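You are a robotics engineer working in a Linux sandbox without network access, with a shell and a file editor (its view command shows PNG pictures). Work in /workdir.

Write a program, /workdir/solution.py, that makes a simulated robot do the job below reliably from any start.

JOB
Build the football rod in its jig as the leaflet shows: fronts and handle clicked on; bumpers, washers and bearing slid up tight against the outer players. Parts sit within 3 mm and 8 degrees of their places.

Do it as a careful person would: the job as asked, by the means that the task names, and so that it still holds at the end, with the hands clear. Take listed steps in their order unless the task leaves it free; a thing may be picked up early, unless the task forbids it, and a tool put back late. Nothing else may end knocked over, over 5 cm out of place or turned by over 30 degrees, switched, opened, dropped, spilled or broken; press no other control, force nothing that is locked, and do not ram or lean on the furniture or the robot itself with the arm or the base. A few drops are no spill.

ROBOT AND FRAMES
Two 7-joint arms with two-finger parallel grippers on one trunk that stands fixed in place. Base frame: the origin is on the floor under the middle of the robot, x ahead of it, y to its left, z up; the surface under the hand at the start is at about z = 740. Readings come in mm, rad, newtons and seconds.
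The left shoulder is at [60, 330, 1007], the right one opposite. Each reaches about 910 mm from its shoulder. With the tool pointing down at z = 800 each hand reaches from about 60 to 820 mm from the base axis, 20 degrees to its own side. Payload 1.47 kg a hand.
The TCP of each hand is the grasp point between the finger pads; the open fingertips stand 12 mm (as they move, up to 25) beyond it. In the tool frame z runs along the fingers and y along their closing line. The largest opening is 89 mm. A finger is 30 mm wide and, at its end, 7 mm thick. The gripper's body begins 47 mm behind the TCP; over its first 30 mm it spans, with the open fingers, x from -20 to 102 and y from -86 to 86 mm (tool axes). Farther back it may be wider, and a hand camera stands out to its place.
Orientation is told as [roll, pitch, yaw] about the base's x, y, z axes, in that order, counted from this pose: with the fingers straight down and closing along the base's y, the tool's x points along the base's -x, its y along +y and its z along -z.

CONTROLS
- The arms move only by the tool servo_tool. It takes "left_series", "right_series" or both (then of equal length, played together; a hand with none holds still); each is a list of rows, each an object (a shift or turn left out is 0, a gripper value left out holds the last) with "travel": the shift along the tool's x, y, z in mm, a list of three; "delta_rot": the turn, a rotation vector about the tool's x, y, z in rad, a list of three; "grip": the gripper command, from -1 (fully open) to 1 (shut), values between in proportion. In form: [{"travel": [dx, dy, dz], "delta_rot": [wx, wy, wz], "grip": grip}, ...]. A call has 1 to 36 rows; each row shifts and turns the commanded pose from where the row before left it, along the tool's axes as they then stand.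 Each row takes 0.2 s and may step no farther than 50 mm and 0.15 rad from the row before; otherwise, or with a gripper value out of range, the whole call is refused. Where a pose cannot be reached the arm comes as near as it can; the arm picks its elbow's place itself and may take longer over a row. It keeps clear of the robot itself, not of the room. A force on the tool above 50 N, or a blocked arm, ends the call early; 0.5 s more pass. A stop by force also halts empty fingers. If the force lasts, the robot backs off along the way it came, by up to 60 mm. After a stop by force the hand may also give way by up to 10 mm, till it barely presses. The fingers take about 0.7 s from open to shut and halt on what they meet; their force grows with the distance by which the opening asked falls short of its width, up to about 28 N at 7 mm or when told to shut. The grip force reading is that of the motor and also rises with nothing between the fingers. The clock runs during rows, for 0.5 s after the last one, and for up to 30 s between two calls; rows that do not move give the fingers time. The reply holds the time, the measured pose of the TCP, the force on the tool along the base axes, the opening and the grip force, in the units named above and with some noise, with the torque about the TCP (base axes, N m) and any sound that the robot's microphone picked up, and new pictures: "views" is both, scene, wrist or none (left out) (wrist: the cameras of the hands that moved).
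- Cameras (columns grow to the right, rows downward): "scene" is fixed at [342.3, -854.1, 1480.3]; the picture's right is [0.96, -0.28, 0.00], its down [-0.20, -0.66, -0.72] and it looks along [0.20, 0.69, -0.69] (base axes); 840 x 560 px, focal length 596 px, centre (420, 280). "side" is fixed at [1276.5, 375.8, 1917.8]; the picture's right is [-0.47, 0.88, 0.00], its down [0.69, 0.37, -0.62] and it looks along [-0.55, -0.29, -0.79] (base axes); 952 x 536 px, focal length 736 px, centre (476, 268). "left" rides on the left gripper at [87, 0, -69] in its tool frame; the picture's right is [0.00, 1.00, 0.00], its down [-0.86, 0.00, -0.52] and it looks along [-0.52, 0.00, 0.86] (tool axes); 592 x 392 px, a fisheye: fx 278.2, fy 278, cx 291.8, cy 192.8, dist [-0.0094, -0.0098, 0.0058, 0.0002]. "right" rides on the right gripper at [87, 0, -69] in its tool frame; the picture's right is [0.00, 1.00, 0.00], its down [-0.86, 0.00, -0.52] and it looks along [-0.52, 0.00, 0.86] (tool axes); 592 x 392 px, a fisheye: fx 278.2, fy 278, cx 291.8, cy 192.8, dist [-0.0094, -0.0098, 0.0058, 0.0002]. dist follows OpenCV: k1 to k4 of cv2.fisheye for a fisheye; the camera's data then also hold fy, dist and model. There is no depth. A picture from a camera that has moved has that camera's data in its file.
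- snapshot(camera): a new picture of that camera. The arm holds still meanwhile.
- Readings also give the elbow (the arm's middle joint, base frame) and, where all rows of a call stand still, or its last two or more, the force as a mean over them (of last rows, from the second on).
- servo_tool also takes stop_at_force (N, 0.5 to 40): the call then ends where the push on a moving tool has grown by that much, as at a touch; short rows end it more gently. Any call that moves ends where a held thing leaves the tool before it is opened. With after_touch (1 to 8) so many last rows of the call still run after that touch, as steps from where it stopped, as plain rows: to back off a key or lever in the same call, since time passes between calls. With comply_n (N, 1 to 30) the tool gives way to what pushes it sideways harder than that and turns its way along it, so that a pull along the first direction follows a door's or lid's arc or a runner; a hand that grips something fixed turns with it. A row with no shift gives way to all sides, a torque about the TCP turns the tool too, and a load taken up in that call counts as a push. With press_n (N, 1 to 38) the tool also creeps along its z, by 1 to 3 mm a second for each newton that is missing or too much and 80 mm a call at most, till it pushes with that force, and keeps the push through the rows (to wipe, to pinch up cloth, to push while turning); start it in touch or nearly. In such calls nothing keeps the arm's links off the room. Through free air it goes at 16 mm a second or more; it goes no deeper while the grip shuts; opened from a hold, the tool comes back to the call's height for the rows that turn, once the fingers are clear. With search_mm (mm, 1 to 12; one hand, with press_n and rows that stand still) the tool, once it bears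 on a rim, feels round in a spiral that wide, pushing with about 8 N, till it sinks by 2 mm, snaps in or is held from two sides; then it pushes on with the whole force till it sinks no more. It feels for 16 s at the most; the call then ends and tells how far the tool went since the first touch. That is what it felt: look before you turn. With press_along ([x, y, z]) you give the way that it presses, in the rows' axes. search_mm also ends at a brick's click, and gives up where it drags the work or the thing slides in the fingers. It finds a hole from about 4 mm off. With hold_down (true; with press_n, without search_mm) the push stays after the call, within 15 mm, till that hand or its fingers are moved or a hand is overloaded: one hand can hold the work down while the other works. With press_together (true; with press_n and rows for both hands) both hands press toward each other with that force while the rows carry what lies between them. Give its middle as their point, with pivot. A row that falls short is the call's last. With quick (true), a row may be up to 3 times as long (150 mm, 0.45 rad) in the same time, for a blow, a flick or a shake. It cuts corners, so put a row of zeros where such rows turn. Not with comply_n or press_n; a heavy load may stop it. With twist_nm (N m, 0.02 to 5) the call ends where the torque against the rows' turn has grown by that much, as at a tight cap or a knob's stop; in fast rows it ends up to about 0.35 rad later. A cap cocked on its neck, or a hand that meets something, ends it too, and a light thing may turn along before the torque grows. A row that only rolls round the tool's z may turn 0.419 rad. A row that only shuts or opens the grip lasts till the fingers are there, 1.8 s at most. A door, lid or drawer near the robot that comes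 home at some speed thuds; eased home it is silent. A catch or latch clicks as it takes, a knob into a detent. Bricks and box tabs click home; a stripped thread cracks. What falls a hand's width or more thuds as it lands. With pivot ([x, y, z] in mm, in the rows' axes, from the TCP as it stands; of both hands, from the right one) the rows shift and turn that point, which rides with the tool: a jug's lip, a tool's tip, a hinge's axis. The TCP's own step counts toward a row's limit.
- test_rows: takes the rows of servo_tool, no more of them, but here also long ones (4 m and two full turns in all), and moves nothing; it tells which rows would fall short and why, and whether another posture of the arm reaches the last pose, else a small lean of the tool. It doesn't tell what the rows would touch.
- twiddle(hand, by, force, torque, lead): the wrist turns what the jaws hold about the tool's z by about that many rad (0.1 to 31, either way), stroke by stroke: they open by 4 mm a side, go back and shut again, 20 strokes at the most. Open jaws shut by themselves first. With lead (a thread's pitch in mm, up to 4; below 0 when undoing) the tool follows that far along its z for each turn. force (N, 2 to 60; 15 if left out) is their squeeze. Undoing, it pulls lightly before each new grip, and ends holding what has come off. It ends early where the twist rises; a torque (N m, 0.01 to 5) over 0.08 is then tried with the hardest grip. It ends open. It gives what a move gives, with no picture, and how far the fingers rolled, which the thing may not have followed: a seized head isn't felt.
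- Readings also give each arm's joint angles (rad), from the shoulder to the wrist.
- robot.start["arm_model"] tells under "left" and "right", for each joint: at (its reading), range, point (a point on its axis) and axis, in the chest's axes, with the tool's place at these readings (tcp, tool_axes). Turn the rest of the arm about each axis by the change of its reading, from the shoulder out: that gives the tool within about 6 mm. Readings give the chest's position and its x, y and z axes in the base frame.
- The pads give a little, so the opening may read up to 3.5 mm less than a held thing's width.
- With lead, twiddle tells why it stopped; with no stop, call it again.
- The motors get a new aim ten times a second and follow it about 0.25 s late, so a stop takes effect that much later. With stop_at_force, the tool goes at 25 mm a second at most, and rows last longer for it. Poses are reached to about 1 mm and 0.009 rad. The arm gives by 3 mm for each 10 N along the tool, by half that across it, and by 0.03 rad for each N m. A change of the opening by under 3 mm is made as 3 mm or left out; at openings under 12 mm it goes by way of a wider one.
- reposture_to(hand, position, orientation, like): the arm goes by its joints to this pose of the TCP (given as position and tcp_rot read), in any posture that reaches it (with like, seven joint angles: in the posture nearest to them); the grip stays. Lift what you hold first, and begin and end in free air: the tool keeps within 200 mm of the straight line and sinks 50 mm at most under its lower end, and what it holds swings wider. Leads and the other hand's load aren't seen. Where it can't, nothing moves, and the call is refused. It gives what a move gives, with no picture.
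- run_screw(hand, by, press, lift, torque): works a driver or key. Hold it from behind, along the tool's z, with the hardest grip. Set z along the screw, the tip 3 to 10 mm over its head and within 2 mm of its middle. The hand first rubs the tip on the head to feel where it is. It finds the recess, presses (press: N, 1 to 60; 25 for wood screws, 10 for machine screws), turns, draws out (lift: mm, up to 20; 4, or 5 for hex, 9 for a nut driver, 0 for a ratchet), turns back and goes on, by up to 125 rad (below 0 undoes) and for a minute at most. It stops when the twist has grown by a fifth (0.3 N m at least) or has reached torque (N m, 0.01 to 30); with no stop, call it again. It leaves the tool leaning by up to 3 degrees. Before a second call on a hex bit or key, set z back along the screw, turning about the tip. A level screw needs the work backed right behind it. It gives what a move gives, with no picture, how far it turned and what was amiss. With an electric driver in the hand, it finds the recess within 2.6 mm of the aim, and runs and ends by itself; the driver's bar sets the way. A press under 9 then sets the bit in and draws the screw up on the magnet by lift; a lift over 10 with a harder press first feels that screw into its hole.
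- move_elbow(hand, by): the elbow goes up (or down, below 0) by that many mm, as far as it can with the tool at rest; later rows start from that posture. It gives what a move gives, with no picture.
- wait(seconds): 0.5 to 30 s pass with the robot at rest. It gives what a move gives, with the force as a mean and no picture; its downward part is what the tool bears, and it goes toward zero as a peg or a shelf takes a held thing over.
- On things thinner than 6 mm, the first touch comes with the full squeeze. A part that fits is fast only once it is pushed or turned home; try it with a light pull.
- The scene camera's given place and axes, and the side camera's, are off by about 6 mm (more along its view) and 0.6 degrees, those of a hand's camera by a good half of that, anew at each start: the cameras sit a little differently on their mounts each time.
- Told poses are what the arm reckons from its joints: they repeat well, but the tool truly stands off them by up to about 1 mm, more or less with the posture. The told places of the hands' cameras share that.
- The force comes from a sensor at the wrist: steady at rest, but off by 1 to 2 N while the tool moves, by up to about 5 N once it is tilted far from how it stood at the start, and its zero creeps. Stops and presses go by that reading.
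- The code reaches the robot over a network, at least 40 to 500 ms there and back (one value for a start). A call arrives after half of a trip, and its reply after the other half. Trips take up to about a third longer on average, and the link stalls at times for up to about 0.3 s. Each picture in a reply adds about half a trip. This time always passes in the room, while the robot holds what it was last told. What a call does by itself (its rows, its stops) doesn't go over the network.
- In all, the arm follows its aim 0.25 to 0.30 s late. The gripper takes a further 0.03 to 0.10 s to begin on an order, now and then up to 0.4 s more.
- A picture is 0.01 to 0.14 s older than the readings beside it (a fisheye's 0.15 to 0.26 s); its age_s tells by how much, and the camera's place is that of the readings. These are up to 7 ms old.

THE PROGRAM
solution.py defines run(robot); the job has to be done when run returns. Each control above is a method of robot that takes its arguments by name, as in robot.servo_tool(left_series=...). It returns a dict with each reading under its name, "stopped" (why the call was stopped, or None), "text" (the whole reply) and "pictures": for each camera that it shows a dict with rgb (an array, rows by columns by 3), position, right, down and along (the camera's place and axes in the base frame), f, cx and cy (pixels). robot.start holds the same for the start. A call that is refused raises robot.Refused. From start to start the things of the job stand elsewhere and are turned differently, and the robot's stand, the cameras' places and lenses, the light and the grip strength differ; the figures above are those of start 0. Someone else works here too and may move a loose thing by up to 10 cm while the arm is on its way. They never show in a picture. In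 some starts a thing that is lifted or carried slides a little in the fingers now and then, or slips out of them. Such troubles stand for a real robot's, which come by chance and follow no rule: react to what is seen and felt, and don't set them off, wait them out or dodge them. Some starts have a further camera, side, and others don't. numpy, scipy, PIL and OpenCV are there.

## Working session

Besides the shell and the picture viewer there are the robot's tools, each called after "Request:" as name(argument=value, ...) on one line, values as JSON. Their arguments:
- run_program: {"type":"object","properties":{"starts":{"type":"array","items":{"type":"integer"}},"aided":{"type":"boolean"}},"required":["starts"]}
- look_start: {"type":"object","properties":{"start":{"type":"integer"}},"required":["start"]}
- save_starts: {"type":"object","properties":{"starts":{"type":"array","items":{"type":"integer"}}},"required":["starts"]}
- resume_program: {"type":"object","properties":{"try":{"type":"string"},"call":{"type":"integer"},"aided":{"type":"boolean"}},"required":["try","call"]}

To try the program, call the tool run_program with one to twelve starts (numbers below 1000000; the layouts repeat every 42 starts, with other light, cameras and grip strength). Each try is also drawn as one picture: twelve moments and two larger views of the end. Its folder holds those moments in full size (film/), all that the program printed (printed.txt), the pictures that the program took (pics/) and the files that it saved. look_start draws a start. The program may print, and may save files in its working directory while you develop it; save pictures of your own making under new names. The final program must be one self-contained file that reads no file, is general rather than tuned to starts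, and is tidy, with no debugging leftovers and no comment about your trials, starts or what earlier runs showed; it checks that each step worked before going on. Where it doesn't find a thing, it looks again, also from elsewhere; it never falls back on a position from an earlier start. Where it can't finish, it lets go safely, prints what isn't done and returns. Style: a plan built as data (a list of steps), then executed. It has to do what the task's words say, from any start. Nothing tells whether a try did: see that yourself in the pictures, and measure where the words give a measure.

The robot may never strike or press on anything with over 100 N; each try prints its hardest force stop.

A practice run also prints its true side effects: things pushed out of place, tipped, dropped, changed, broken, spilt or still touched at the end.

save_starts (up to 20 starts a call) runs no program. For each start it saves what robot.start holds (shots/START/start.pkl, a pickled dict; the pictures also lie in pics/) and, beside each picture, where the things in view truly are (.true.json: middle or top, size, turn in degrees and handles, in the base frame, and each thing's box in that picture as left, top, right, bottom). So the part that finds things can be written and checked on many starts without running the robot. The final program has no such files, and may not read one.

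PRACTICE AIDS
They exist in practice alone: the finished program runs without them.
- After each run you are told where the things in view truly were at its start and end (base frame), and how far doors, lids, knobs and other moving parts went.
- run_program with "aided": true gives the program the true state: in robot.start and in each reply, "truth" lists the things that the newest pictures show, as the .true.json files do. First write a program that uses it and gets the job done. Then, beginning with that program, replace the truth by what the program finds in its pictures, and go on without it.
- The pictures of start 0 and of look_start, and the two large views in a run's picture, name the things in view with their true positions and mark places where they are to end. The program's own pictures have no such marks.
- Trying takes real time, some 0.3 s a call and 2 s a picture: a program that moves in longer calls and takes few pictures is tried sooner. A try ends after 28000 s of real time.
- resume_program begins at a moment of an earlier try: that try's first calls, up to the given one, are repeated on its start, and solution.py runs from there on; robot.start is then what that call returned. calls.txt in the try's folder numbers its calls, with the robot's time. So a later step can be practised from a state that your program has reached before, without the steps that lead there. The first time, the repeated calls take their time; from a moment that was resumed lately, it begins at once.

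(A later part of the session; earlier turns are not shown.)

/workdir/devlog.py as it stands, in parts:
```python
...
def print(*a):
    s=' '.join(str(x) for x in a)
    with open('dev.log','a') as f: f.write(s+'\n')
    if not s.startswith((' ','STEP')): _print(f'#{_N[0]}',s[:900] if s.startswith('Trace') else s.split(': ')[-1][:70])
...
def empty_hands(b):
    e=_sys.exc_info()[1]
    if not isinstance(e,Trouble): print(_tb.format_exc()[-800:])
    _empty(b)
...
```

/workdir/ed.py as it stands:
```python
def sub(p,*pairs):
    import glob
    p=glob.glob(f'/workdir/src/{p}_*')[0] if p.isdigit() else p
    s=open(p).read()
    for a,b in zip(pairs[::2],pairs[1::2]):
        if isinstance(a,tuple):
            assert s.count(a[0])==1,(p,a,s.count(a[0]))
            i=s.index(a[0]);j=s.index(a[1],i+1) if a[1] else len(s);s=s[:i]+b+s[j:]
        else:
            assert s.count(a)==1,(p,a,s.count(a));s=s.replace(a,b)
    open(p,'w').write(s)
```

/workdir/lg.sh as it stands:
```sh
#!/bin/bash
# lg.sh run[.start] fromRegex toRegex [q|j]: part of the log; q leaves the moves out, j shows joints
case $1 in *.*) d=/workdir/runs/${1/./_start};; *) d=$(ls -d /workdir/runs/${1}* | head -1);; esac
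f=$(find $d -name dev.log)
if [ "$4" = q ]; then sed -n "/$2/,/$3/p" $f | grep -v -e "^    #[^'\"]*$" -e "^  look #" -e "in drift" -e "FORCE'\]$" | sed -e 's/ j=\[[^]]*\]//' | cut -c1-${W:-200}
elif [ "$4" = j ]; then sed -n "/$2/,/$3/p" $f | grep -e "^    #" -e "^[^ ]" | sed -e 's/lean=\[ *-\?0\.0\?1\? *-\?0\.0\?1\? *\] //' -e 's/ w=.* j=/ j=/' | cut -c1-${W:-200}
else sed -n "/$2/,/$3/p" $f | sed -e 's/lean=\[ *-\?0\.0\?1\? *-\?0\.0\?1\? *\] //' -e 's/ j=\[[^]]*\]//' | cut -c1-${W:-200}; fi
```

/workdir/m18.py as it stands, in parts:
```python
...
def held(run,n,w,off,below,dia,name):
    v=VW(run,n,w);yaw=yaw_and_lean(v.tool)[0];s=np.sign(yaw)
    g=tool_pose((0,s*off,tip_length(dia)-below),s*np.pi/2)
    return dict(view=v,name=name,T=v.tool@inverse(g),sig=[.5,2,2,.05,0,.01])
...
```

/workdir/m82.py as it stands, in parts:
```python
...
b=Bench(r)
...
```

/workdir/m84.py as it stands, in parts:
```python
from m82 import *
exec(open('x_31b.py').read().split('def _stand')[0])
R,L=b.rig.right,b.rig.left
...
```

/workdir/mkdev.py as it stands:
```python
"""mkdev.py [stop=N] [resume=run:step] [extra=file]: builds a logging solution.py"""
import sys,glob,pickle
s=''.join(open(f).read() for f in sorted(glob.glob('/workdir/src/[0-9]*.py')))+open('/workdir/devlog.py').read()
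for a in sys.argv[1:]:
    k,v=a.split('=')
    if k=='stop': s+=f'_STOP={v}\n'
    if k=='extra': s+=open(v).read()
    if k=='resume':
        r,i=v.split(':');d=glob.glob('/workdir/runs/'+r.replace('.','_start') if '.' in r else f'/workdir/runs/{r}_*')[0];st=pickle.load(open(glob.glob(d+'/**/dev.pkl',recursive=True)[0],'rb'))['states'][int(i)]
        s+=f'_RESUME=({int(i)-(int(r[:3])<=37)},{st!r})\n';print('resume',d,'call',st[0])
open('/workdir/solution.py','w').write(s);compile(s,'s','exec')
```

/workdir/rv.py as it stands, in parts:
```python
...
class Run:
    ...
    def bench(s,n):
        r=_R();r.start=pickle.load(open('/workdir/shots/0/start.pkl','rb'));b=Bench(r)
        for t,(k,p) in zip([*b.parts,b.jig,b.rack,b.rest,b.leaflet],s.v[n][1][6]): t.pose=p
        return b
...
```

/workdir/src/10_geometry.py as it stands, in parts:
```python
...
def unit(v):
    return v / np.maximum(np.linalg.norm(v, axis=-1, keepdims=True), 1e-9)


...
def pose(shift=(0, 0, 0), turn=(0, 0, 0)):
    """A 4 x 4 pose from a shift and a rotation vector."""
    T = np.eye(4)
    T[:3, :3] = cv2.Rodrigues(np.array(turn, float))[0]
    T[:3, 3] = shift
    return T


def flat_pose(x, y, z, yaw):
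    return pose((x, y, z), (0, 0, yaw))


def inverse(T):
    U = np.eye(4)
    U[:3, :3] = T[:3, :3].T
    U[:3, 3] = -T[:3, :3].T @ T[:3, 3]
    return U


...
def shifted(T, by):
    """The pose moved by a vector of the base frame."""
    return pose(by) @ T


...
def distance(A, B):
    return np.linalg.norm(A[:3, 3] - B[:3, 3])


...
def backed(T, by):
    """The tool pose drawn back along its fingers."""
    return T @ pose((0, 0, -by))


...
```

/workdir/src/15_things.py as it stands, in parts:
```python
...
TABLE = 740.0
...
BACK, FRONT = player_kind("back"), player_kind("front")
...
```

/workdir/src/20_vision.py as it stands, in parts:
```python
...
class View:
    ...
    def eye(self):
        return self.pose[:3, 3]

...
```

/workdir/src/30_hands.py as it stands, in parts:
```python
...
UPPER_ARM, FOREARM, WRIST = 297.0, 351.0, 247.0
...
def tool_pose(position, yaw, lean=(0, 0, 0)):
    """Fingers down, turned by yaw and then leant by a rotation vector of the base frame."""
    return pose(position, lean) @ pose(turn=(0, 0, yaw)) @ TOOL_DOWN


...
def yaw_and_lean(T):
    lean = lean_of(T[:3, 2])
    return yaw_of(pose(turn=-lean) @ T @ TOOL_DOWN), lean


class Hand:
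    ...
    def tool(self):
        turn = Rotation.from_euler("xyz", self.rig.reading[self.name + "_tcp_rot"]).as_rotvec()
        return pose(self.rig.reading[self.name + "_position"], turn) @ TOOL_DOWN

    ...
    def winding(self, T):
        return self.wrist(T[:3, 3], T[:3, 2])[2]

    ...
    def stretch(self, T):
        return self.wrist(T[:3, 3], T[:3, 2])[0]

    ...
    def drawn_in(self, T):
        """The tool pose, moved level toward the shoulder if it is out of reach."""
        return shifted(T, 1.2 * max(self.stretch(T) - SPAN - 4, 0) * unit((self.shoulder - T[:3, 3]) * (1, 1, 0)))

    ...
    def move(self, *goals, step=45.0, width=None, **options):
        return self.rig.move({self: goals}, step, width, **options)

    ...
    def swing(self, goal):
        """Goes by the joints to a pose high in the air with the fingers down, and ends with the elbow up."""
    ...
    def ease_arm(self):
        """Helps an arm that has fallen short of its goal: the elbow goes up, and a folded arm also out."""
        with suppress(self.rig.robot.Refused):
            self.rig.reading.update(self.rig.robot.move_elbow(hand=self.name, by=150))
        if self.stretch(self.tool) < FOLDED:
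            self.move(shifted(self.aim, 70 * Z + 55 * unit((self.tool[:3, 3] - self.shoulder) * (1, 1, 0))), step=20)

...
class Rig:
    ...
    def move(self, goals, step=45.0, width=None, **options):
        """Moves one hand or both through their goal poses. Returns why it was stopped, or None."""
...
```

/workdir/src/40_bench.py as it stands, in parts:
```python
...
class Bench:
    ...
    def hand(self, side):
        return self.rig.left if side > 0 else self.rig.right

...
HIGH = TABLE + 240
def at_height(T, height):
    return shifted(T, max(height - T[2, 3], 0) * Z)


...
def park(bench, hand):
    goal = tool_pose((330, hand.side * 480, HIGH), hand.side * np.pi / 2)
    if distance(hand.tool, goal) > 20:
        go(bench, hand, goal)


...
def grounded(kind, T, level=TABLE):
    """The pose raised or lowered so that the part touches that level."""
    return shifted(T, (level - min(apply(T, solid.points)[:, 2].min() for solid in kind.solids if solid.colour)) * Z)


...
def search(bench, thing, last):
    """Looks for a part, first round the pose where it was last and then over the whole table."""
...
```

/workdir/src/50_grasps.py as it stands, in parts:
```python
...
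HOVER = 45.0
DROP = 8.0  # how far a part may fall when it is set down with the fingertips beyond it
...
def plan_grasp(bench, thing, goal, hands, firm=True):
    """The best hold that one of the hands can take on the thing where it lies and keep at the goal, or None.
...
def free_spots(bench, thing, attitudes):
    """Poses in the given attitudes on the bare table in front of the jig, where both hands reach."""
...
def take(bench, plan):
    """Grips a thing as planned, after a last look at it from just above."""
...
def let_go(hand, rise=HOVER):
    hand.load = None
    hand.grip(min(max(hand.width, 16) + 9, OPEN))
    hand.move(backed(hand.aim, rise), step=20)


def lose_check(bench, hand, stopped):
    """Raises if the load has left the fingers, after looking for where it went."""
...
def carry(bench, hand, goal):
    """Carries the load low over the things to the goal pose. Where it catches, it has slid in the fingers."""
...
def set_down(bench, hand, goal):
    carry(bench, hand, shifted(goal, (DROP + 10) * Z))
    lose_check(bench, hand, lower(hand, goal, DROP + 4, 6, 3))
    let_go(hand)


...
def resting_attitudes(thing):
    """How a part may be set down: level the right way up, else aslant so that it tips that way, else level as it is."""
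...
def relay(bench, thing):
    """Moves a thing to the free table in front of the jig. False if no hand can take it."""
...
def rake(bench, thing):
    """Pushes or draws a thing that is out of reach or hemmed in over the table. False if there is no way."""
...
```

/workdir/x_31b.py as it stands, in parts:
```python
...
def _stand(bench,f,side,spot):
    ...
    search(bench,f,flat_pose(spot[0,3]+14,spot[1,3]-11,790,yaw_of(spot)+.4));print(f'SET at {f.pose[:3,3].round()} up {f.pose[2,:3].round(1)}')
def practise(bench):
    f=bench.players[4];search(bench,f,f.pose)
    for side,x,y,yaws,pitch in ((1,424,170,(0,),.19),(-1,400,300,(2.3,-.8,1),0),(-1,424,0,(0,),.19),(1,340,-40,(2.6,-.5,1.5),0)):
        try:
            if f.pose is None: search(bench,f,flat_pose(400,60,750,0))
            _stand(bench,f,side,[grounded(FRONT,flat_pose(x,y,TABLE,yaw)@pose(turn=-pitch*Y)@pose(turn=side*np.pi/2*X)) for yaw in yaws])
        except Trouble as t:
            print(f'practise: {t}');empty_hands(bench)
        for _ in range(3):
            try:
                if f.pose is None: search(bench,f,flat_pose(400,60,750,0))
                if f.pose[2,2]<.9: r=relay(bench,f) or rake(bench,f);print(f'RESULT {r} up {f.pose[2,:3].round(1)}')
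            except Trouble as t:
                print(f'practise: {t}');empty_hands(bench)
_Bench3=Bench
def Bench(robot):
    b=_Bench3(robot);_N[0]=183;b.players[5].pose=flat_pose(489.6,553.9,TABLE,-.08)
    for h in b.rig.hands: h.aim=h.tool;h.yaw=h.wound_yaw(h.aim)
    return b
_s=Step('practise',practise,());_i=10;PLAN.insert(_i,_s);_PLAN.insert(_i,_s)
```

```bash
cd /workdir && python - <<'EOF'
from ed import sub
sub('40','''def go(bench, hand, goal, width=None):
    """Takes an empty hand to a pose. A long way is made high up by the joints, as is any with a twisted arm."""
    if distance(hand.tool, goal) > 200 or hand.twist > 0.8:
        if hand.tool[2, 3] < HIGH - 30:
            hand.move(hand.drawn_in(at_height(hand.aim, HIGH)))
        if hand.tool[2, 3] > HIGH - 90:
            yaw = yaw_and_lean(goal)[0] - hand.winding(goal)
            hand.swing(hand.drawn_in(tool_pose((*backed(goal, WRIST)[:2, 3], HIGH), yaw)))
''','''def swing_over(hand, goal):
    """Takes a hand high up and by the joints to above a pose, which leaves the arm untwisted."""
    if hand.tool[2, 3] < HIGH - 30:
        hand.move(hand.drawn_in(at_height(hand.aim, HIGH)))
    if hand.tool[2, 3] > HIGH - 90:
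        yaw = yaw_and_lean(goal)[0] - hand.winding(goal)
        hand.swing(hand.drawn_in(tool_pose((*backed(goal, WRIST)[:2, 3], HIGH), yaw)))


def go(bench, hand, goal, width=None):
    """Takes an empty hand to a pose. A long way is made high up by the joints, as is any with a twisted arm."""
    if distance(hand.tool, goal) > 200 or hand.twist > 0.8:
        swing_over(hand, goal)
''')
sub('50','''            hand.ease_arm()
        else:
            lose_check(bench, hand, hand.move(shifted(hand.tool, 6''','''            hand.ease_arm()
            if hand.twist > 1.2:
                swing_over(hand, path[-1])
        else:
            lose_check(bench, hand, hand.move(shifted(hand.tool, 6''')
EOF
grep -n "HIGH *=" src/*.py; grep -n "could not be carried" -B12 runs/038_start172/dev.log | cut -c1-210 | head -40; cat devlog.py | sed -n 1,200p | grep -n "_RESUME" 
```

```text
src/40_bench.py:67:HIGH = TABLE + 240
11-    #430 856s r n=6 saf p=[394.7 -44.8 775.0] yaw=-2.10 lean=[ 0.93 -0.53] w=46.4 g=0.0 F=[0.1 0.3 -0.3] j=[2.3 -1.5 -2.1 2.8 -0.0 -0.9 -1.6] 
12-    #431 856s r n=1  p=[395.1 -45.0 770.5] yaw=-2.10 lean=[ 0.93 -0.54] w=46.4 g=0.1 F=[0.6 0.2 0.0] j=[2.3 -1.5 -2.1 2.8 -0.0 -0.9 -1.6] 
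13-    #432 857s r n=1  p=[394.6 -45.9 769.6] yaw=-2.10 lean=[ 0.93 -0.54] w=46.4 g=0.1 F=[0.8 0.9 0.3] j=[2.3 -1.5 -2.1 2.8 -0.0 -0.9 -1.6] 
14-    #433 860s r n=9 saf p=[394.8 -46.3 764.3] yaw=-2.10 lean=[ 0.93 -0.54] w=46.4 g=0.4 F=[0.9 0.7 0.6] j=[2.3 -1.5 -2.1 2.8 -0.0 -0.9 -1.6] ['stopped in row 9 (right hand): FORCE']
15-    #434 861s r n=1  p=[394.9 -46.1 765.1] yaw=-2.10 lean=[ 0.93 -0.54] w=31.7 g=28.0 F=[1.3 0.3 2.7] j=[2.3 -1.5 -2.1 2.8 -0.0 -0.9 -1.6] 
16-    #435 866s r n=33  p=[414.1 -15.4 795.7] yaw=-0.64 lean=[ 0.29 -0.51] w=31.7 g=27.6 F=[0.6 0.5 -0.2] j=[3.1 -0.7 -2.0 2.5 1.2 -0.8 -3.1] ['right hand out of reach, approached as far as the arm can: row 21
17-    #436 ease_arm right p=[414. -16. 796.] j=[3.1, -0.7, -2.0, 2.5, 1.2, -0.8, -3.1]
18-    #437 868s r n=13  p=[394.1 -27.4 793.9] yaw=-0.57 lean=[ 0.27 -0.51] w=31.7 g=27.9 F=[0.6 0.8 0.0] j=[3.1 -0.7 -2.0 2.5 1.2 -0.9 -3.1] ['right hand out of reach, approached as far as the arm can: row 4 (
19-    #438 ease_arm right p=[394. -27. 794.] j=[3.1, -0.7, -2.0, 2.5, 1.2, -0.9, -3.1]
20-    #439 870s r n=10  p=[394.3 -28.7 793.8] yaw=-0.56 lean=[ 0.28 -0.51] w=31.7 g=27.9 F=[0.3 0.8 0.0] j=[3.1 -0.7 -2.0 2.5 1.2 -0.8 -3.1] ['right hand out of reach, approached as far as the arm can: row 1 (
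21-    #441 872s r n=5  p=[398.0 -25.9 800.8] yaw=-0.57 lean=[ 0.28 -0.52] w=31.7 g=27.7 F=[-0.2 1.0 -0.1] j=[3.1 -0.6 -2.0 2.5 1.2 -0.8 -3.1] ['right hand out of reach, approached as far as the arm can: row 1 
22-    #441 ease_arm right p=[398. -26. 801.] j=[3.1, -0.6, -2.0, 2.5, 1.2, -0.8, -3.1]
23:practise: the washer could not be carried on (out of reach)
95:_PLAN=list(PLAN);_STOP=99;_RESUME=None
98:    if _RESUME:
102:    if _RESUME:
103:        i,(_N[0],st)=_RESUME;del PLAN[:i]
```

```bash
cd /workdir && sed -n 92,125p devlog.py && python - <<'EOF'
s=open('x_31b.py').read()
a=s.index('def practise')
s=s[:a]+'''def practise(bench):
    f=bench.players[4];R=bench.rig.right;print(f'RESUMED width {R.width} force {R.grip_force}')
    x=unit(np.array([-.5,-.86,-.09]));y=np.array([-.84,.51,-.19]);y=unit(y-x*(x@y))
    f.pose=np.eye(4);f.pose[:3,0],f.pose[:3,1],f.pose[:3,2],f.pose[:3,3]=x,y,np.cross(x,y),(431.7,-32.7,762)
    try:
        if 30<R.width<38:
            for spot in free_spots(bench,f,resting_attitudes(f)):
                plan=plan_grasp(bench,f,shifted(spot,DROP*Z),bench.rig.hands,firm=False)
                if plan: break
            R.load,R.held=f,inverse(R.tool)@plan.stance;R.held[1,3]=0
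            set_down(bench,R,spot);search(bench,f,spot);print(f'RESULT up {f.pose[2,:3].round(1)}')
        else:
            let_go(R);search(bench,f,f.pose)
    except Trouble as t:
        print(f'practise: {t}');empty_hands(bench)
    for side,x,y,yaws,pitch in ((0,0,0,(),0),(-1,424,0,(0,),.19),(1,340,-40,(2.6,-.5,1.5),0)):
        try:
            if f.pose is None: search(bench,f,flat_pose(400,60,750,0))
            if side: _stand(bench,f,side,[grounded(FRONT,flat_pose(x,y,TABLE,yaw)@pose(turn=-pitch*Y)@pose(turn=side*np.pi/2*X)) for yaw in yaws])
        except Trouble as t:
            print(f'practise: {t}');empty_hands(bench)
        for _ in range(3):
            try:
                if f.pose is None: search(bench,f,flat_pose(400,60,750,0))
                if f.pose[2,2]<.9: r=relay(bench,f) or rake(bench,f);print(f'RESULT {r} up {f.pose[2,:3].round(1)}')
            except Trouble as t:
                print(f'practise: {t}');empty_hands(bench)
'''+s[s.index('_Bench3=Bench'):].replace('183','368')
open('x_31c.py','w').write(s)
EOF
cat > m87.py <<'EOF'
from m82 import *
f=b.players[4];b.players[5].pose=flat_pose(489.6,553.9,TABLE,-.08)
x=unit(np.array([-.5,-.86,-.09]));y=np.array([-.84,.51,-.19]);y=unit(y-x*(x@y))
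f.pose=np.eye(4);f.pose[:3,0],f.pose[:3,1],f.pose[:3,2],f.pose[:3,3]=x,y,np.cross(x,y),(431.7,-32.7,762)
for spot in free_spots(b,f,resting_attitudes(f)):
    p=plan_grasp(b,f,shifted(spot,DROP*Z),b.rig.hands,firm=False)
    if p:
        T=spot@p.grasp.tool;P=p.stance@p.grasp.tool
        print(spot[:3,3].round(),p.hand.name,round(p.cost,2),P[:3,3].round(),np.round(yaw_and_lean(P)[0],2),yaw_and_lean(P)[1].round(2),round(p.hand.stretch(P)),round(p.hand.winding(P),1),'->',T[:3,3].round(),np.round(yaw_and_lean(T)[0],2),yaw_and_lean(T)[1].round(2),round(p.hand.stretch(T)),round(p.hand.winding(T),1))
EOF
python m87.py | tail -n +2 | head -20
```

```text
    e=_sys.exc_info()[1]
    if not isinstance(e,Trouble): print(_tb.format_exc()[-800:])
    _empty(b)
_PLAN=list(PLAN);_STOP=99;_RESUME=None
_Bench=Bench
def Bench(robot):
    if _RESUME:
        robot.start['arm_model']={'left':{'point':[[60,330,0]]},'right':{'point':[[60,-330,0]]}}
        robot.start['pictures']={k:{'rgb':np.full((8,8,3),99)} for k in('left','right')}
    b=_B[0]=_Bench(robot)
    if _RESUME:
        i,(_N[0],st)=_RESUME;del PLAN[:i]
        for t,(p,l) in zip(_things(),st['things']): t.pose,t.loose=None if p is None else np.array(p),l
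        for h,(m,ba,a,y) in zip(b.rig.hands,st['hands']): h.mount,h.balance,h.aim,h.yaw=np.array(m),np.array(ba,np.float32),np.array(a),y
    return b
_run=run
def run(robot):
    np.set_printoptions(suppress=True)
    try: _run(_Count(robot))
    except Exception: print(_tb.format_exc())
    _dump()
[351.  43. 791.] right 5.77 [418. -58. 776.] -2.11 [ 0.95 -0.56  0.  ] 247 -2.3 -> [351.  69. 811.] -1.57 [-0.99  0.    0.  ] 623 -0.0
[351.  43. 791.] right 6.48 [418. -58. 776.] -2.11 [ 0.95 -0.56  0.  ] 247 -2.3 -> [351.  17. 811.] 1.57 [ 0.99 -0.    0.  ] 264 -1.5
[351.  43. 791.] right 6.19 [418. -58. 776.] -2.11 [ 0.95 -0.56  0.  ] 247 -2.3 -> [326.  43. 811.] -0.0 [-0.   -0.99  0.  ] 309 1.1
[351.  43. 795.] right 5.77 [418. -58. 776.] -2.11 [ 0.95 -0.56  0.  ] 247 -2.3 -> [351.  65. 818.] -1.57 [-0.84  0.    0.  ] 593 0.0
[351.  43. 795.] right 6.33 [418. -58. 776.] -2.11 [ 0.95 -0.56  0.  ] 247 -2.3 -> [351.  20. 818.] 1.57 [ 0.84 -0.    0.  ] 269 -1.3
[351.  43. 795.] right 6.08 [418. -58. 776.] -2.11 [ 0.95 -0.56  0.  ] 247 -2.3 -> [329.  43. 818.] -0.0 [-0.   -0.84  0.  ] 309 1.0
[351.  43. 754.] left 0.4 [425. -39. 774.] 1.04 [-0.02 -0.21  0.  ] 406 -0.2 -> [351.  51. 767.] -1.57 [-0. -0.  0.] 328 0.0
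[351.  43. 754.] left 0.4 [425. -39. 774.] 1.04 [-0.02 -0.21  0.  ] 406 -0.2 -> [351.  35. 767.] 1.57 [-0.  0.  0.] 339 0.0
[351.  43. 754.] left 0.4 [425. -39. 774.] 1.04 [-0.02 -0.21  0.  ] 406 -0.2 -> [359.  43. 767.] 3.14 [-0. -0.  0.] 339 0.0
[351.  43. 754.] left 0.4 [425. -39. 774.] 1.04 [-0.02 -0.21  0.  ] 406 -0.2 -> [343.  43. 767.] -0.0 [ 0. -0.  0.] 328 0.0
[291.  43. 791.] right 6.63 [418. -58. 776.] -2.11 [ 0.95 -0.56  0.  ] 247 -2.3 -> [291.  17. 811.] 1.57 [ 0.99 -0.    0.  ] 218 -1.7
[291.  43. 791.] right 6.08 [418. -58. 776.] -2.11 [ 0.95 -0.56  0.  ] 247 -2.3 -> [266.  43. 811.] -0.0 [-0.   -0.99  0.  ] 302 1.0
[291.  43. 795.] right 6.47 [418. -58. 776.] -2.11 [ 0.95 -0.56  0.  ] 247 -2.3 -> [291.  20. 818.] 1.57 [ 0.84 -0.    0.  ] 223 -1.5
[291.  43. 795.] right 5.77 [418. -58. 776.] -2.11 [ 0.95 -0.56  0.  ] 247 -2.3 -> [314.  43. 818.] 3.14 [ 0.    0.84 -0.  ] 513 -0.2
[291.  43. 795.] right 5.99 [418. -58. 776.] -2.11 [ 0.95 -0.56  0.  ] 247 -2.3 -> [269.  43. 818.] -0.0 [-0.   -0.84  0.  ] 299 0.9
[291.  43. 754.] left 0.4 [425. -39. 774.] 1.04 [-0.02 -0.21  0.  ] 406 -0.2 -> [291.  51. 767.] -1.57 [-0. -0.  0.] 287 0.0
[291.  43. 754.] left 0.4 [425. -39. 774.] 1.04 [-0.02 -0.21  0.  ] 406 -0.2 -> [291.  35. 767.] 1.57 [-0.  0.  0.] 299 0.0
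[291.  43. 754.] left 0.4 [425. -39. 774.] 1.04 [-0.02 -0.21  0.  ] 406 -0.2 -> [299.  43. 767.] 3.14 [-0. -0.  0.] 298 0.0
[291.  43. 754.] left 0.4 [425. -39. 774.] 1.04 [-0.02 -0.21  0.  ] 406 -0.2 -> [283.  43. 767.] -0.0 [ 0. -0.  0.] 288 0.0
```

```bash
cd /workdir && python mkdev.py resume=041.31:10 extra=x_31c.py stop=11
```

```text
resume /workdir/runs/041_start31 call 191
```

Request:
resume_program(try="045_start31", call=368)

```text
start 31: the program ran to its end; ended at 1474 s after 149 calls; force stops 1, the hardest at 56 N; side effects: none; picture: runs/046_start31/film.png
truly, at the start (base frame, mm): player back middle [360.0, -177.0, 747.0], turned -52.0 degrees; player back middle [648.0, -278.0, 747.0], turned -22.0 degrees; player back middle [464.0, -335.0, 747.0], turned 68.0 degrees; football rod middle [742.0, 46.0, 772.0], turned 179.0 degrees; rod washer middle [648.0, 206.0, 764.0], turned 178.0 degrees; rod bumper middle [647.0, 156.0, 763.0], turned 178.0 degrees; rod bumper middle [645.0, 91.0, 763.0], turned 178.0 degrees; rod washer middle [644.0, 41.0, 764.0], turned 178.0 degrees; rod bearing middle [642.0, -14.0, 767.0], turned 178.0 degrees; player front middle [399.0, 236.0, 747.0], turned 172.0 degrees; player front middle [605.0, 397.0, 747.0], turned -162.0 degrees; player front middle [490.0, 554.0, 747.0], turned -95.0 degrees; rod handle middle [639.0, -129.0, 764.0], turned 178.0 degrees; fittings rack middle [642.0, 16.0, 749.0], turned -92.0 degrees; rod rest middle [741.0, 46.0, 756.0], turned -91.0 degrees
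truly, at the end (base frame, mm): player back middle [532.0, 270.0, 789.0], turned -90.0 degrees; player back middle [532.0, -100.0, 789.0], turned -90.0 degrees; player back middle [532.0, 85.0, 789.0], turned -90.0 degrees; football rod middle [546.0, -25.0, 796.0], turned 180.0 degrees; rod washer middle [648.0, 206.0, 764.0], turned 178.0 degrees; rod bumper middle [647.0, 156.0, 763.0], turned 178.0 degrees; rod bumper middle [645.0, 91.0, 763.0], turned 178.0 degrees; rod washer middle [644.0, 41.0, 764.0], turned 178.0 degrees; rod bearing middle [642.0, -14.0, 767.0], turned 178.0 degrees; player front middle [532.0, -100.0, 803.0], turned -90.0 degrees; player front middle [359.0, 41.0, 747.0], turned -1.0 degrees; player front middle [490.0, 554.0, 747.0], turned -95.0 degrees; rod handle middle [639.0, -129.0, 764.0], turned 178.0 degrees
#368 RESUMED width 0.0 force 22.0
#392 STAGE width 14.0
#408 SET at [426.   0. 762.] up [ 0.2 -1.  -0. ]
#420 the front slipped out of the fingers
#436 RESULT True up [ 0.  0. -1.]
#455 RESULT True up [0. 0. 1.]
#474 STAGE width 14.0
#493 SET at [341. -40. 757.] up [0. 1. 0.]
#514 RESULT True up [0. 0. 1.]
#517 click the middle front on; click the left front on; slide the left bum
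```

```bash
cd /workdir && W=190 ./lg.sh 046.31 "STEP" "zzz" q | grep -v -e "fit rack" -e "fit rest" | head -90
```

```text
STEP 10 practise after call 368 t=1000 cpu=1
RESUMED width 0.0 force 22.0
  candidates: [[350.0, 45.0, 742.0], [351.0, 44.0, 757.0], [351.0, 43.0, 758.0]] (3s)
  examine: front at [349.3  44.6 740.3] x[0.03 1.   0.  ] y[-1.    0.03  0.  ]  (12s)
  fit front in refit a=0.84/213 d=[0.1 0.2 0.1] [ 0.   0.  -0.1] at [349.4  44.8 740.4] 
  fit front in refit a=0.83/213 d=[0.1 0.2 0.1] [ 0.   0.  -0.1] at [349.4  44.8 740.4] 
STAGE width 14.0
  lower: high 4.6
  candidates: [[422.0, 2.0, 756.0]] (4s)
  examine: front at [425.8   0.4 762.5] x[0.98 0.01 0.2 ] y[ 0.2   0.   -0.98]  (23s)
SET at [426.   0. 762.] up [ 0.2 -1.  -0. ]
  plan_grasp: left front [426.   0.] cost 0.19 tool [ 12. -30.   7.] [ 1.57 -0.    0.  ] yaw 3.1 open 28.0
  fit front in refit a=0.68/149 d=[ 0.3 -0.1  0. ] [ 0.   0.  -0.1] at [426.1   0.4 762.5] 
  fit front in refit a=0.68/149 d=[ 0.3 -0.1  0. ] [ 0.   0.  -0.1] at [426.1   0.4 762.5] 
    #414 1150s l n=31  p=[365.2 55.5 822.6] yaw=-1.94 lean=[0.01 0.54] w=0.0 g=20.0 F=[-0.7 0.4 -0.1] ['stopped in row 25 (left hand): the held thing left the tool']
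  candidates: [[310.0, 32.0, 752.0], [313.0, 32.0, 756.0], [309.0, 32.0, 739.0]] (4s)
  examine: front at [310.9  32.2 753.9] x[0.95 0.31 0.  ] y[ 0.31 -0.95  0.  ]  (10s)
practise: the front slipped out of the fingers
  plan_grasp: left front [311.  32.] cost 0.37 tool [  8.  -0. -13.] [0. 0. 0.] yaw -3.1 open 48.0
  fit front in refit a=0.77/179 d=[-0.2  0.  -0.1] [ 0.  -0.  -0.2] at [310.7  32.2 753.8] 
  fit front in refit a=0.78/178 d=[-0.2  0.1 -0.1] [-0.  -0.  -0.2] at [310.7  32.3 753.8] 
  lower: high -0.1
  candidates: [[352.0, 42.0, 754.0], [352.0, 42.0, 741.0], [349.0, 42.0, 757.0]] (4s)
  examine: front at [351.5  41.8 754. ] x[-0.01  1.    0.  ] y[1.   0.01 0.  ]  (10s)
  relay: True (16s)
RESULT True up [ 0.  0. -1.]
  plan_grasp: left front [351.  42.] cost 4.35 tool [ 14.  -0. -12.] [ 0.    2.04 -0.  ] yaw 3.1 open 48.0
  fit front in refit a=0.90/178 d=[ 0.1 -1.3  0.1] [-0.   0.  -0.4] at [351.6  40.6 754.1] 
  fit front in refit a=0.89/176 d=[ 0.2 -1.3  0.1] [-0.   0.  -0.4] at [351.6  40.5 754. ] 
  lower: high 2.3
  candidates: [[351.0, 74.0, 740.0], [352.0, 73.0, 741.0], [353.0, 73.0, 756.0]] (3s)
  examine: front at [350.8  73.6 740.1] x[-0.01  1.    0.  ] y[-1.   -0.01  0.  ]  (10s)
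  relay: True (14s)
RESULT True up [0. 0. 1.]
  fit front in refit a=0.87/351 d=[-0.4  0.   0.3] [-0.   0.  -0.2] at [350.5  73.7 740.4] 
  fit front in refit a=0.83/356 d=[-0.4 -0.1  0.2] [-0.   0.  -0.2] at [350.5  73.5 740.4] 
STAGE width 14.0
  lower: high 2.6
  candidates: [[341.0, -40.0, 757.0], [348.0, -29.0, 757.0]] (5s)
  examine: front at [340.9 -40.3 757.2] x[-0.86  0.51  0.01] y[ 0.01 -0.    1.  ]  (22s)
SET at [341. -40. 757.] up [0. 1. 0.]
  plan_grasp: right front [341. -40.] cost 0.51 tool [12. 30.  7.] [-1.57 -0.    0.  ] yaw 3.1 open 28.0
  fit front in refit a=0.71/149 d=[ 0.  -0.1  0. ] [-0.  -0.  -0.1] at [341.  -40.4 757.2] 
  fit front in refit a=0.70/149 d=[ 0.  -0.1  0. ] [-0.  -0.  -0.1] at [341.  -40.4 757.2] 
  lower: high 2.3
  candidates: [[358.0, 43.0, 742.0], [358.0, 43.0, 757.0], [355.0, 43.0, 757.0]] (4s)
  examine: front at [357.6  42.  740.1] x[0.02 1.   0.  ] y[-1.    0.02  0.  ]  (11s)
  relay: True (16s)
RESULT True up [0. 0. 1.]
STEP 11 click the middle front on after call 514 t=1452 cpu=131
Not done: click the middle front on; click the left front on; slide the left bumper on; slide the right bumper on; slide the left washer on; slide the right washer on; slide the bearing on; 
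```

```bash
cd /workdir && f=$(find runs/046_start31 -name dev.log); grep -E "FORCE|force" $f | cut -c1-200 | head; python - <<'EOF'
import re
mx=[]
for l in open(__import__('glob').glob('/workdir/runs/046_start31/**/dev.log',recursive=True)[0]):
    m=re.search(r'(#\d+).*F=\[([^\]]*)\]',l)
    if m: mx.append((round(sum(float(v)**2 for v in m[2].split())**.5,1),m[1]))
print(sorted(mx)[-4:])
EOF
sed -n 340,372p runs/046_start31/calls.txt | cut -c1-150 | grep -v snapshot | head -30; grep -n "twist > 1.2" -B3 -A3 src/50_grasps.py
```

```text
RESUMED width 0.0 force 22.0
    #400 1088s l n=9 saf p=[436.8 6.8 799.1] yaw=-0.00 lean=[-0.   -0.19] w=14.0 g=27.9 F=[-0.6 -0.4 -0.5] j=[0.7 0.3 0.1 2.3 -0.3 0.5 -2.1] ['stopped in row 7 (left hand): FORCE']
    #428 1198s l n=8 saf p=[351.3 50.4 766.6] yaw=-1.57 lean=[-0. -0.] w=34.0 g=28.0 F=[-0.9 0.0 0.1] j=[1.0 0.2 -0.2 2.5 0.1 0.5 2.3] ['stopped in row 8 (left hand): FORCE']
    #445 1256s l n=8 saf p=[351.4 60.0 799.0] yaw=-1.57 lean=[-0.99 -0.  ] w=34.0 g=27.6 F=[-1.6 0.4 0.9] j=[2.1 -1.6 -1.6 2.5 1.7 -0.6 -0.2] ['stopped in row 6 (left hand): FORCE']
    #485 1357s l n=9 saf p=[328.4 -24.4 789.7] yaw=-0.54 lean=[-0.  0.] w=14.0 g=28.1 F=[-1.1 0.0 0.6] j=[0.7 0.2 0.2 2.3 -0.1 0.6 -2.7] ['stopped in row 8 (left hand): FORCE']
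    #506 1432s r n=8 saf p=[336.3 55.0 779.0] yaw=-1.57 lean=[-0.   -0.77] w=14.0 g=28.0 F=[-0.7 0.5 -0.4] j=[1.6 0.4 -0.5 2.4 -1.3 0.6 0.8] ['stopped in row 7 (right hand): FORCE']
[(1.8, '#437'), (1.8, '#441'), (1.8, '#447'), (1.9, '#445')]
340 921.9 s servo_tool
341 923.2 s servo_tool
342 924.5 s servo_tool
343 925.8 s servo_tool
344 927.5 s servo_tool
345 929.2 s servo_tool
346 930.9 s servo_tool
347 932.6 s servo_tool
348 934.0 s servo_tool
349 934.7 s reposture_to
350 935.9 s servo_tool
351 941.3 s servo_tool
352 942.7 s servo_tool
353 945.6 s servo_tool
354 947.4 s servo_tool
356 952.9 s servo_tool
358 955.3 s servo_tool
360 976.1 s servo_tool
361 978.7 s reposture_to
362 979.9 s servo_tool
363 986.9 s reposture_to
364 993.8 s servo_tool
366 996.1 s servo_tool
367 998.8 s servo_tool
368 1000.4 s servo_tool
369 1002.1 s servo_tool
370 1003.9 s servo_tool
371 1006.0 s servo_tool
372 1009.6 s reposture_to
229-            return
230-        if stopped == "out of reach":
231-            hand.ease_arm()
232:            if hand.twist > 1.2:
233-                swing_over(hand, path[-1])
234-        else:
235-            lose_check(bench, hand, hand.move(shifted(hand.tool, 6 * unit(hand.force - free) + 15 * Z), step=8))
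```

```bash
cd /workdir && python - <<'EOF'
s=open('x_31b.py').read()
t='''
def practise(bench):
    f=bench.players[4];R=bench.rig.right;search(bench,f,f.pose)
    S=flat_pose(380,60,TABLE,np.pi/2);p=plan_grasp(bench,f,shifted(S,DROP*Z),bench.rig.hands,firm=False)
    take(bench,p);set_down(bench,p.hand,S);search(bench,f,S);park(bench,p.hand)
    for P,G in ((tool_pose((417,-59,835),-2.11,(.95,-.56,0)),tool_pose((351,69,870),-1.57,(-.99,0,0))),
                (tool_pose((395,-46,835),-2.10,(.93,-.54,0)),tool_pose((351,43,830),1.57,(0,0,0)))):
        try:
            if f.pose is None: search(bench,f,S)
            take(bench,plan_grasp(bench,f,shifted(S,DROP*Z),[R],firm=False))
            swing_over(R,backed(P,HOVER));lose_check(bench,R,R.move(at_height(P,930),P));print(f'STAGE twist {R.twist}')
            G=G@R.held;carry(bench,R,G);print(f'RESULT off {distance(f.pose,G):.1f} twist {R.twist}')
            set_down(bench,R,S);search(bench,f,S)
        except Trouble as t:
            print(f'practise: {t}');empty_hands(bench)
'''+s[s.index('_Bench3=Bench'):]
open('x_31d.py','w').write(t)
EOF
python mkdev.py resume=041.31:10 extra=x_31d.py stop=11
```

```text
resume /workdir/runs/041_start31 call 191
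```

Request:
resume_program(try="041_start31", call=183)

```text
start 31: the program ran to its end; ended at 718 s after 80 calls; force stops 0; side effects: none; picture: runs/047_start31/film.png
truly, at the start (base frame, mm): player back middle [360.0, -177.0, 747.0], turned -52.0 degrees; player back middle [648.0, -278.0, 747.0], turned -22.0 degrees; player back middle [464.0, -335.0, 747.0], turned 68.0 degrees; football rod middle [742.0, 46.0, 772.0], turned 179.0 degrees; rod washer middle [648.0, 206.0, 764.0], turned 178.0 degrees; rod bumper middle [647.0, 156.0, 763.0], turned 178.0 degrees; rod bumper middle [645.0, 91.0, 763.0], turned 178.0 degrees; rod washer middle [644.0, 41.0, 764.0], turned 178.0 degrees; rod bearing middle [642.0, -14.0, 767.0], turned 178.0 degrees; player front middle [399.0, 236.0, 747.0], turned 172.0 degrees; player front middle [605.0, 397.0, 747.0], turned -162.0 degrees; player front middle [490.0, 554.0, 747.0], turned -95.0 degrees; rod handle middle [639.0, -129.0, 764.0], turned 178.0 degrees; fittings rack middle [642.0, 16.0, 749.0], turned -92.0 degrees; rod rest middle [741.0, 46.0, 756.0], turned -91.0 degrees
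truly, at the end (base frame, mm): player back middle [532.0, 270.0, 789.0], turned -90.0 degrees; player back middle [532.0, -100.0, 789.0], turned -90.0 degrees; player back middle [532.0, 85.0, 789.0], turned -90.0 degrees; football rod middle [546.0, -25.0, 796.0], turned 180.0 degrees; rod washer middle [648.0, 206.0, 764.0], turned 178.0 degrees; rod bumper middle [647.0, 156.0, 763.0], turned 178.0 degrees; rod bumper middle [645.0, 91.0, 763.0], turned 178.0 degrees; rod washer middle [644.0, 41.0, 764.0], turned 178.0 degrees; rod bearing middle [642.0, -14.0, 767.0], turned 178.0 degrees; player front middle [532.0, -100.0, 803.0], turned -90.0 degrees; player front middle [374.0, 41.0, 747.0], turned -47.0 degrees; player front middle [490.0, 554.0, 747.0], turned -95.0 degrees; rod handle middle [639.0, -129.0, 764.0], turned 178.0 degrees
#223 STAGE twist 1.749
#235 the front could not be carried on (out of reach)
#260 the front is not where it was
#263 click the middle front on; click the left front on; slide the left bum
```

```bash
cd /workdir && f=$(find runs/047_start31 -name dev.log); sed -n '/#221 /,/#261 /p' $f | grep -v -e "fit rack" -e "fit rest" -e "look #" | sed -e 's/ g=[^ ]* F=\[[^]]*\]//' -e 's/hand out of reach, approached as far as the arm can//' | cut -c1-230 | head -70
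```

```text
    #221 600s r n=5  p=[379.1 67.4 979.9] yaw=-1.56 lean=[0.   0.01] w=34.0 j=[0.8 0.1 0.1 1.9 -0.0 1.2 -0.7] 
    #222 swing right p=[ 285. -284.  980.] j=[0.5, -0.9, -0.2, 2.7, -0.2, 1.4, -2.6]
    #223 610s r n=24  p=[416.4 -58.3 834.0] yaw=-2.11 lean=[ 0.95 -0.56] w=34.0 j=[2.1 -1.5 -1.7 2.8 0.4 -0.8 -1.9] 
STAGE twist 1.749
    #224 614s r n=35  p=[370.0 50.0 832.0] yaw=-1.94 lean=[ 0.34 -0.38] w=34.0 j=[3.1 -1.2 -1.6 2.2 1.3 -1.3 -2.1] ['right : row 18 (row 18: joint 1 at its end (1 is at the sho']
    #225 ease_arm right p=[370.  50. 832.] j=[3.1, -1.2, -1.6, 2.2, 1.3, -1.2, -2.1]
    #226 618s r n=4  p=[370.2 49.6 980.0] yaw=-1.94 lean=[ 0.34 -0.38] w=34.0 j=[3.0 -0.9 -1.4 2.0 1.8 -1.2 -2.4] 
    #227 swing right REFUSED p=[370.  50. 980.] j=[3.0, -0.9, -1.4, 2.0, 1.8, -1.2, -2.4]
    #228 622s r n=29  p=[364.7 48.5 832.6] yaw=-1.94 lean=[ 0.34 -0.38] w=34.0 j=[3.1 -1.2 -1.6 2.2 1.3 -1.2 -2.1] ['right : row 11 (row 11: joint 1 at its end (1 is at the sho']
    #229 ease_arm right p=[365.  48. 833.] j=[3.1, -1.1, -1.6, 2.2, 1.3, -1.2, -2.1]
    #230 625s r n=4  p=[365.4 48.5 980.5] yaw=-1.94 lean=[ 0.34 -0.38] w=34.0 j=[3.0 -0.9 -1.4 2.0 1.8 -1.3 -2.4] 
    #231 swing right REFUSED p=[365.  48. 980.] j=[3.0, -0.9, -1.4, 2.0, 1.8, -1.3, -2.4]
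    #232 629s r n=29  p=[365.6 48.7 832.2] yaw=-1.95 lean=[ 0.34 -0.38] w=34.0 j=[3.1 -1.2 -1.6 2.2 1.3 -1.2 -2.1] ['right : row 11 (row 11: joint 1 at its end (1 is at the sho']
    #233 ease_arm right p=[366.  48. 832.] j=[3.1, -1.2, -1.6, 2.2, 1.3, -1.2, -2.1]
    #234 632s r n=4  p=[366.2 48.4 980.2] yaw=-1.95 lean=[ 0.34 -0.38] w=34.0 j=[3.0 -0.9 -1.4 2.0 1.8 -1.3 -2.4] 
    #235 swing right REFUSED p=[366.  48. 980.] j=[3.0, -0.9, -1.4, 2.0, 1.8, -1.3, -2.4]
practise: the front could not be carried on (out of reach)
    #236 636s r n=22  p=[366.5 47.9 828.5] yaw=-1.95 lean=[ 0.34 -0.38] w=34.0 j=[3.1 -1.2 -1.6 2.2 1.3 -1.3 -2.1] ['right : row 11 (row 11: joint 1 at its end (1 is at the sho']
    #237 ease_arm right p=[366.  48. 828.] j=[3.1, -1.2, -1.6, 2.2, 1.3, -1.2, -2.1]
    #238 639s r n=4  p=[365.8 47.9 980.5] yaw=-1.95 lean=[ 0.34 -0.38] w=34.0 j=[3.0 -0.9 -1.4 2.0 1.8 -1.2 -2.4] 
    #239 swing right REFUSED p=[366.  48. 980.] j=[3.0, -0.9, -1.4, 2.0, 1.8, -1.2, -2.4]
    #240 643s r n=22  p=[365.8 46.9 829.2] yaw=-1.95 lean=[ 0.34 -0.39] w=34.0 j=[3.1 -1.2 -1.6 2.2 1.3 -1.2 -2.1] ['right : row 11 (row 11: joint 1 at its end (1 is at the sho']
    #241 ease_arm right p=[366.  47. 830.] j=[3.1, -1.2, -1.6, 2.2, 1.3, -1.2, -2.0]
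    #242 647s r n=4  p=[367.2 46.9 980.9] yaw=-1.95 lean=[ 0.34 -0.38] w=34.0 j=[3.0 -0.9 -1.4 2.0 1.8 -1.3 -2.4] 
    #243 swing right REFUSED p=[367.  47. 981.] j=[3.0, -0.9, -1.4, 2.0, 1.8, -1.3, -2.4]
    #244 651s r n=22  p=[365.5 44.9 814.6] yaw=-1.95 lean=[ 0.33 -0.38] w=34.0 j=[3.1 -1.4 -1.6 2.2 1.2 -1.4 -2.1] ['right : row 12 (row 12: joint 1 at its end (1 is at the sho']
    #245 ease_arm right p=[365.  45. 815.] j=[3.1, -1.3, -1.6, 2.2, 1.3, -1.3, -2.1]
    #246 654s r n=4  p=[366.0 45.1 980.7] yaw=-1.95 lean=[ 0.33 -0.37] w=34.0 j=[3.0 -0.9 -1.4 2.0 1.8 -1.3 -2.4] 
    #247 swing right REFUSED p=[366.  45. 981.] j=[3.0, -0.9, -1.4, 2.0, 1.8, -1.3, -2.4]
    #248 661s r n=25 saf p=[364.7 46.1 860.4] yaw=-1.95 lean=[ 0.33 -0.37] w=34.0 j=[3.0 -0.9 -1.6 2.2 1.5 -1.1 -2.1] 
    #249 662s r n=1  p=[364.9 46.0 860.7] yaw=-1.95 lean=[ 0.32 -0.37] w=46.4 j=[3.0 -0.9 -1.6 2.2 1.5 -1.1 -2.1] 
    #250 664s r n=3  p=[349.2 31.6 900.6] yaw=-1.94 lean=[ 0.33 -0.37] w=46.4 j=[3.0 -0.9 -1.5 2.2 1.7 -1.1 -2.2] 
  plan_grasp: right front [372.  47.] cost 0.30 tool [ 8.  0. 27.] [ 0. -0.  0.] yaw 3.1 open 48.0
    #251 665s r n=2  p=[349.3 31.6 980.6] yaw=-1.94 lean=[ 0.33 -0.37] w=46.4 j=[2.9 -0.9 -1.3 2.1 1.8 -1.2 -2.3] 
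    #252 swing right p=[259. -44. 980.] j=[1.0, -0.4, -0.0, 2.4, -0.0, 1.2, -0.0]
    #253 671s r n=5  p=[349.2 32.3 899.4] yaw=-1.95 lean=[ 0.32 -0.38] w=46.4 j=[0.8 -0.1 0.1 2.6 -0.4 0.2 0.1] 
  fit front in refit a=0.09/286 d=[-1.7 -2.  -0. ] [ 0.   0.  -3.6] at [370.3  45.3 833.2] 
  fit front in refit a=0.08/287 d=[-0.4  1.  -0. ] [ 0.  -0.  -0.9] at [371.5  48.2 833.3] 
    #255 676s r n=12  p=[373.7 47.4 914.7] yaw=3.13 lean=[ 0.   -0.01] w=60.4 j=[0.8 0.1 0.1 2.1 -0.0 1.0 0.9] 
  candidates: [[373.0, 43.0, 742.0], [373.0, 43.0, 755.0]] (5s)
    #257 683s r n=3  p=[344.1 42.9 833.1] yaw=-3.14 lean=[-0. -0.] w=60.4 j=[0.8 0.2 0.1 2.2 -0.0 0.7 0.9] 
    #259 688s r n=15  p=[373.5 72.8 832.3] yaw=1.57 lean=[-0.  0.] w=60.4 j=[1.0 0.3 -0.1 2.1 0.0 0.8 2.4] 
  examine: front at [373.2  43.2 740.1] x[ 0.72  0.69 -0.  ] y[-0.69  0.72  0.  ]  (19s)
practise: the front is not where it was
STEP 11 click the middle front on after call 260 t=688 cpu=79
    #261 710s r n=4  p=[372.9 72.5 980.8] yaw=1.57 lean=[ 0. -0.] w=60.4 j=[1.0 0.1 -0.1 1.9 0.0 1.2 2.5] 
```

```bash
cd /workdir && python - <<'EOF'
from ed import sub
sub('50','swing_over(hand, path[-1])','swing_over(hand, hand.aim)')
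EOF
python mkdev.py resume=041.31:10 extra=x_31d.py stop=11
```

```text
resume /workdir/runs/041_start31 call 191
```

Request:
resume_program(try="041_start31", call=183)

```text
start 31: the program ran to its end; ended at 724 s after 77 calls; force stops 0; side effects: none; picture: runs/048_start31/film.png
truly, at the start (base frame, mm): player back middle [360.0, -177.0, 747.0], turned -52.0 degrees; player back middle [648.0, -278.0, 747.0], turned -22.0 degrees; player back middle [464.0, -335.0, 747.0], turned 68.0 degrees; football rod middle [742.0, 46.0, 772.0], turned 179.0 degrees; rod washer middle [648.0, 206.0, 764.0], turned 178.0 degrees; rod bumper middle [647.0, 156.0, 763.0], turned 178.0 degrees; rod bumper middle [645.0, 91.0, 763.0], turned 178.0 degrees; rod washer middle [644.0, 41.0, 764.0], turned 178.0 degrees; rod bearing middle [642.0, -14.0, 767.0], turned 178.0 degrees; player front middle [399.0, 236.0, 747.0], turned 172.0 degrees; player front middle [605.0, 397.0, 747.0], turned -162.0 degrees; player front middle [490.0, 554.0, 747.0], turned -95.0 degrees; rod handle middle [639.0, -129.0, 764.0], turned 178.0 degrees; fittings rack middle [642.0, 16.0, 749.0], turned -92.0 degrees; rod rest middle [741.0, 46.0, 756.0], turned -91.0 degrees
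truly, at the end (base frame, mm): player back middle [532.0, 270.0, 789.0], turned -90.0 degrees; player back middle [532.0, -100.0, 789.0], turned -90.0 degrees; player back middle [532.0, 85.0, 789.0], turned -90.0 degrees; football rod middle [546.0, -25.0, 796.0], turned 180.0 degrees; rod washer middle [648.0, 206.0, 764.0], turned 178.0 degrees; rod bumper middle [647.0, 156.0, 763.0], turned 178.0 degrees; rod bumper middle [645.0, 91.0, 763.0], turned 178.0 degrees; rod washer middle [644.0, 41.0, 764.0], turned 178.0 degrees; rod bearing middle [642.0, -14.0, 767.0], turned 178.0 degrees; player front middle [532.0, -100.0, 803.0], turned -90.0 degrees; player front middle [380.0, 47.0, 747.0], turned 1.0 degrees; player front middle [490.0, 554.0, 747.0], turned -95.0 degrees; rod handle middle [639.0, -129.0, 764.0], turned 178.0 degrees
#220 STAGE twist 1.756
#232 the front could not be carried on (out of reach)
#257 the front is not where it was
#260 click the middle front on; click the left front on; slide the left bum
```

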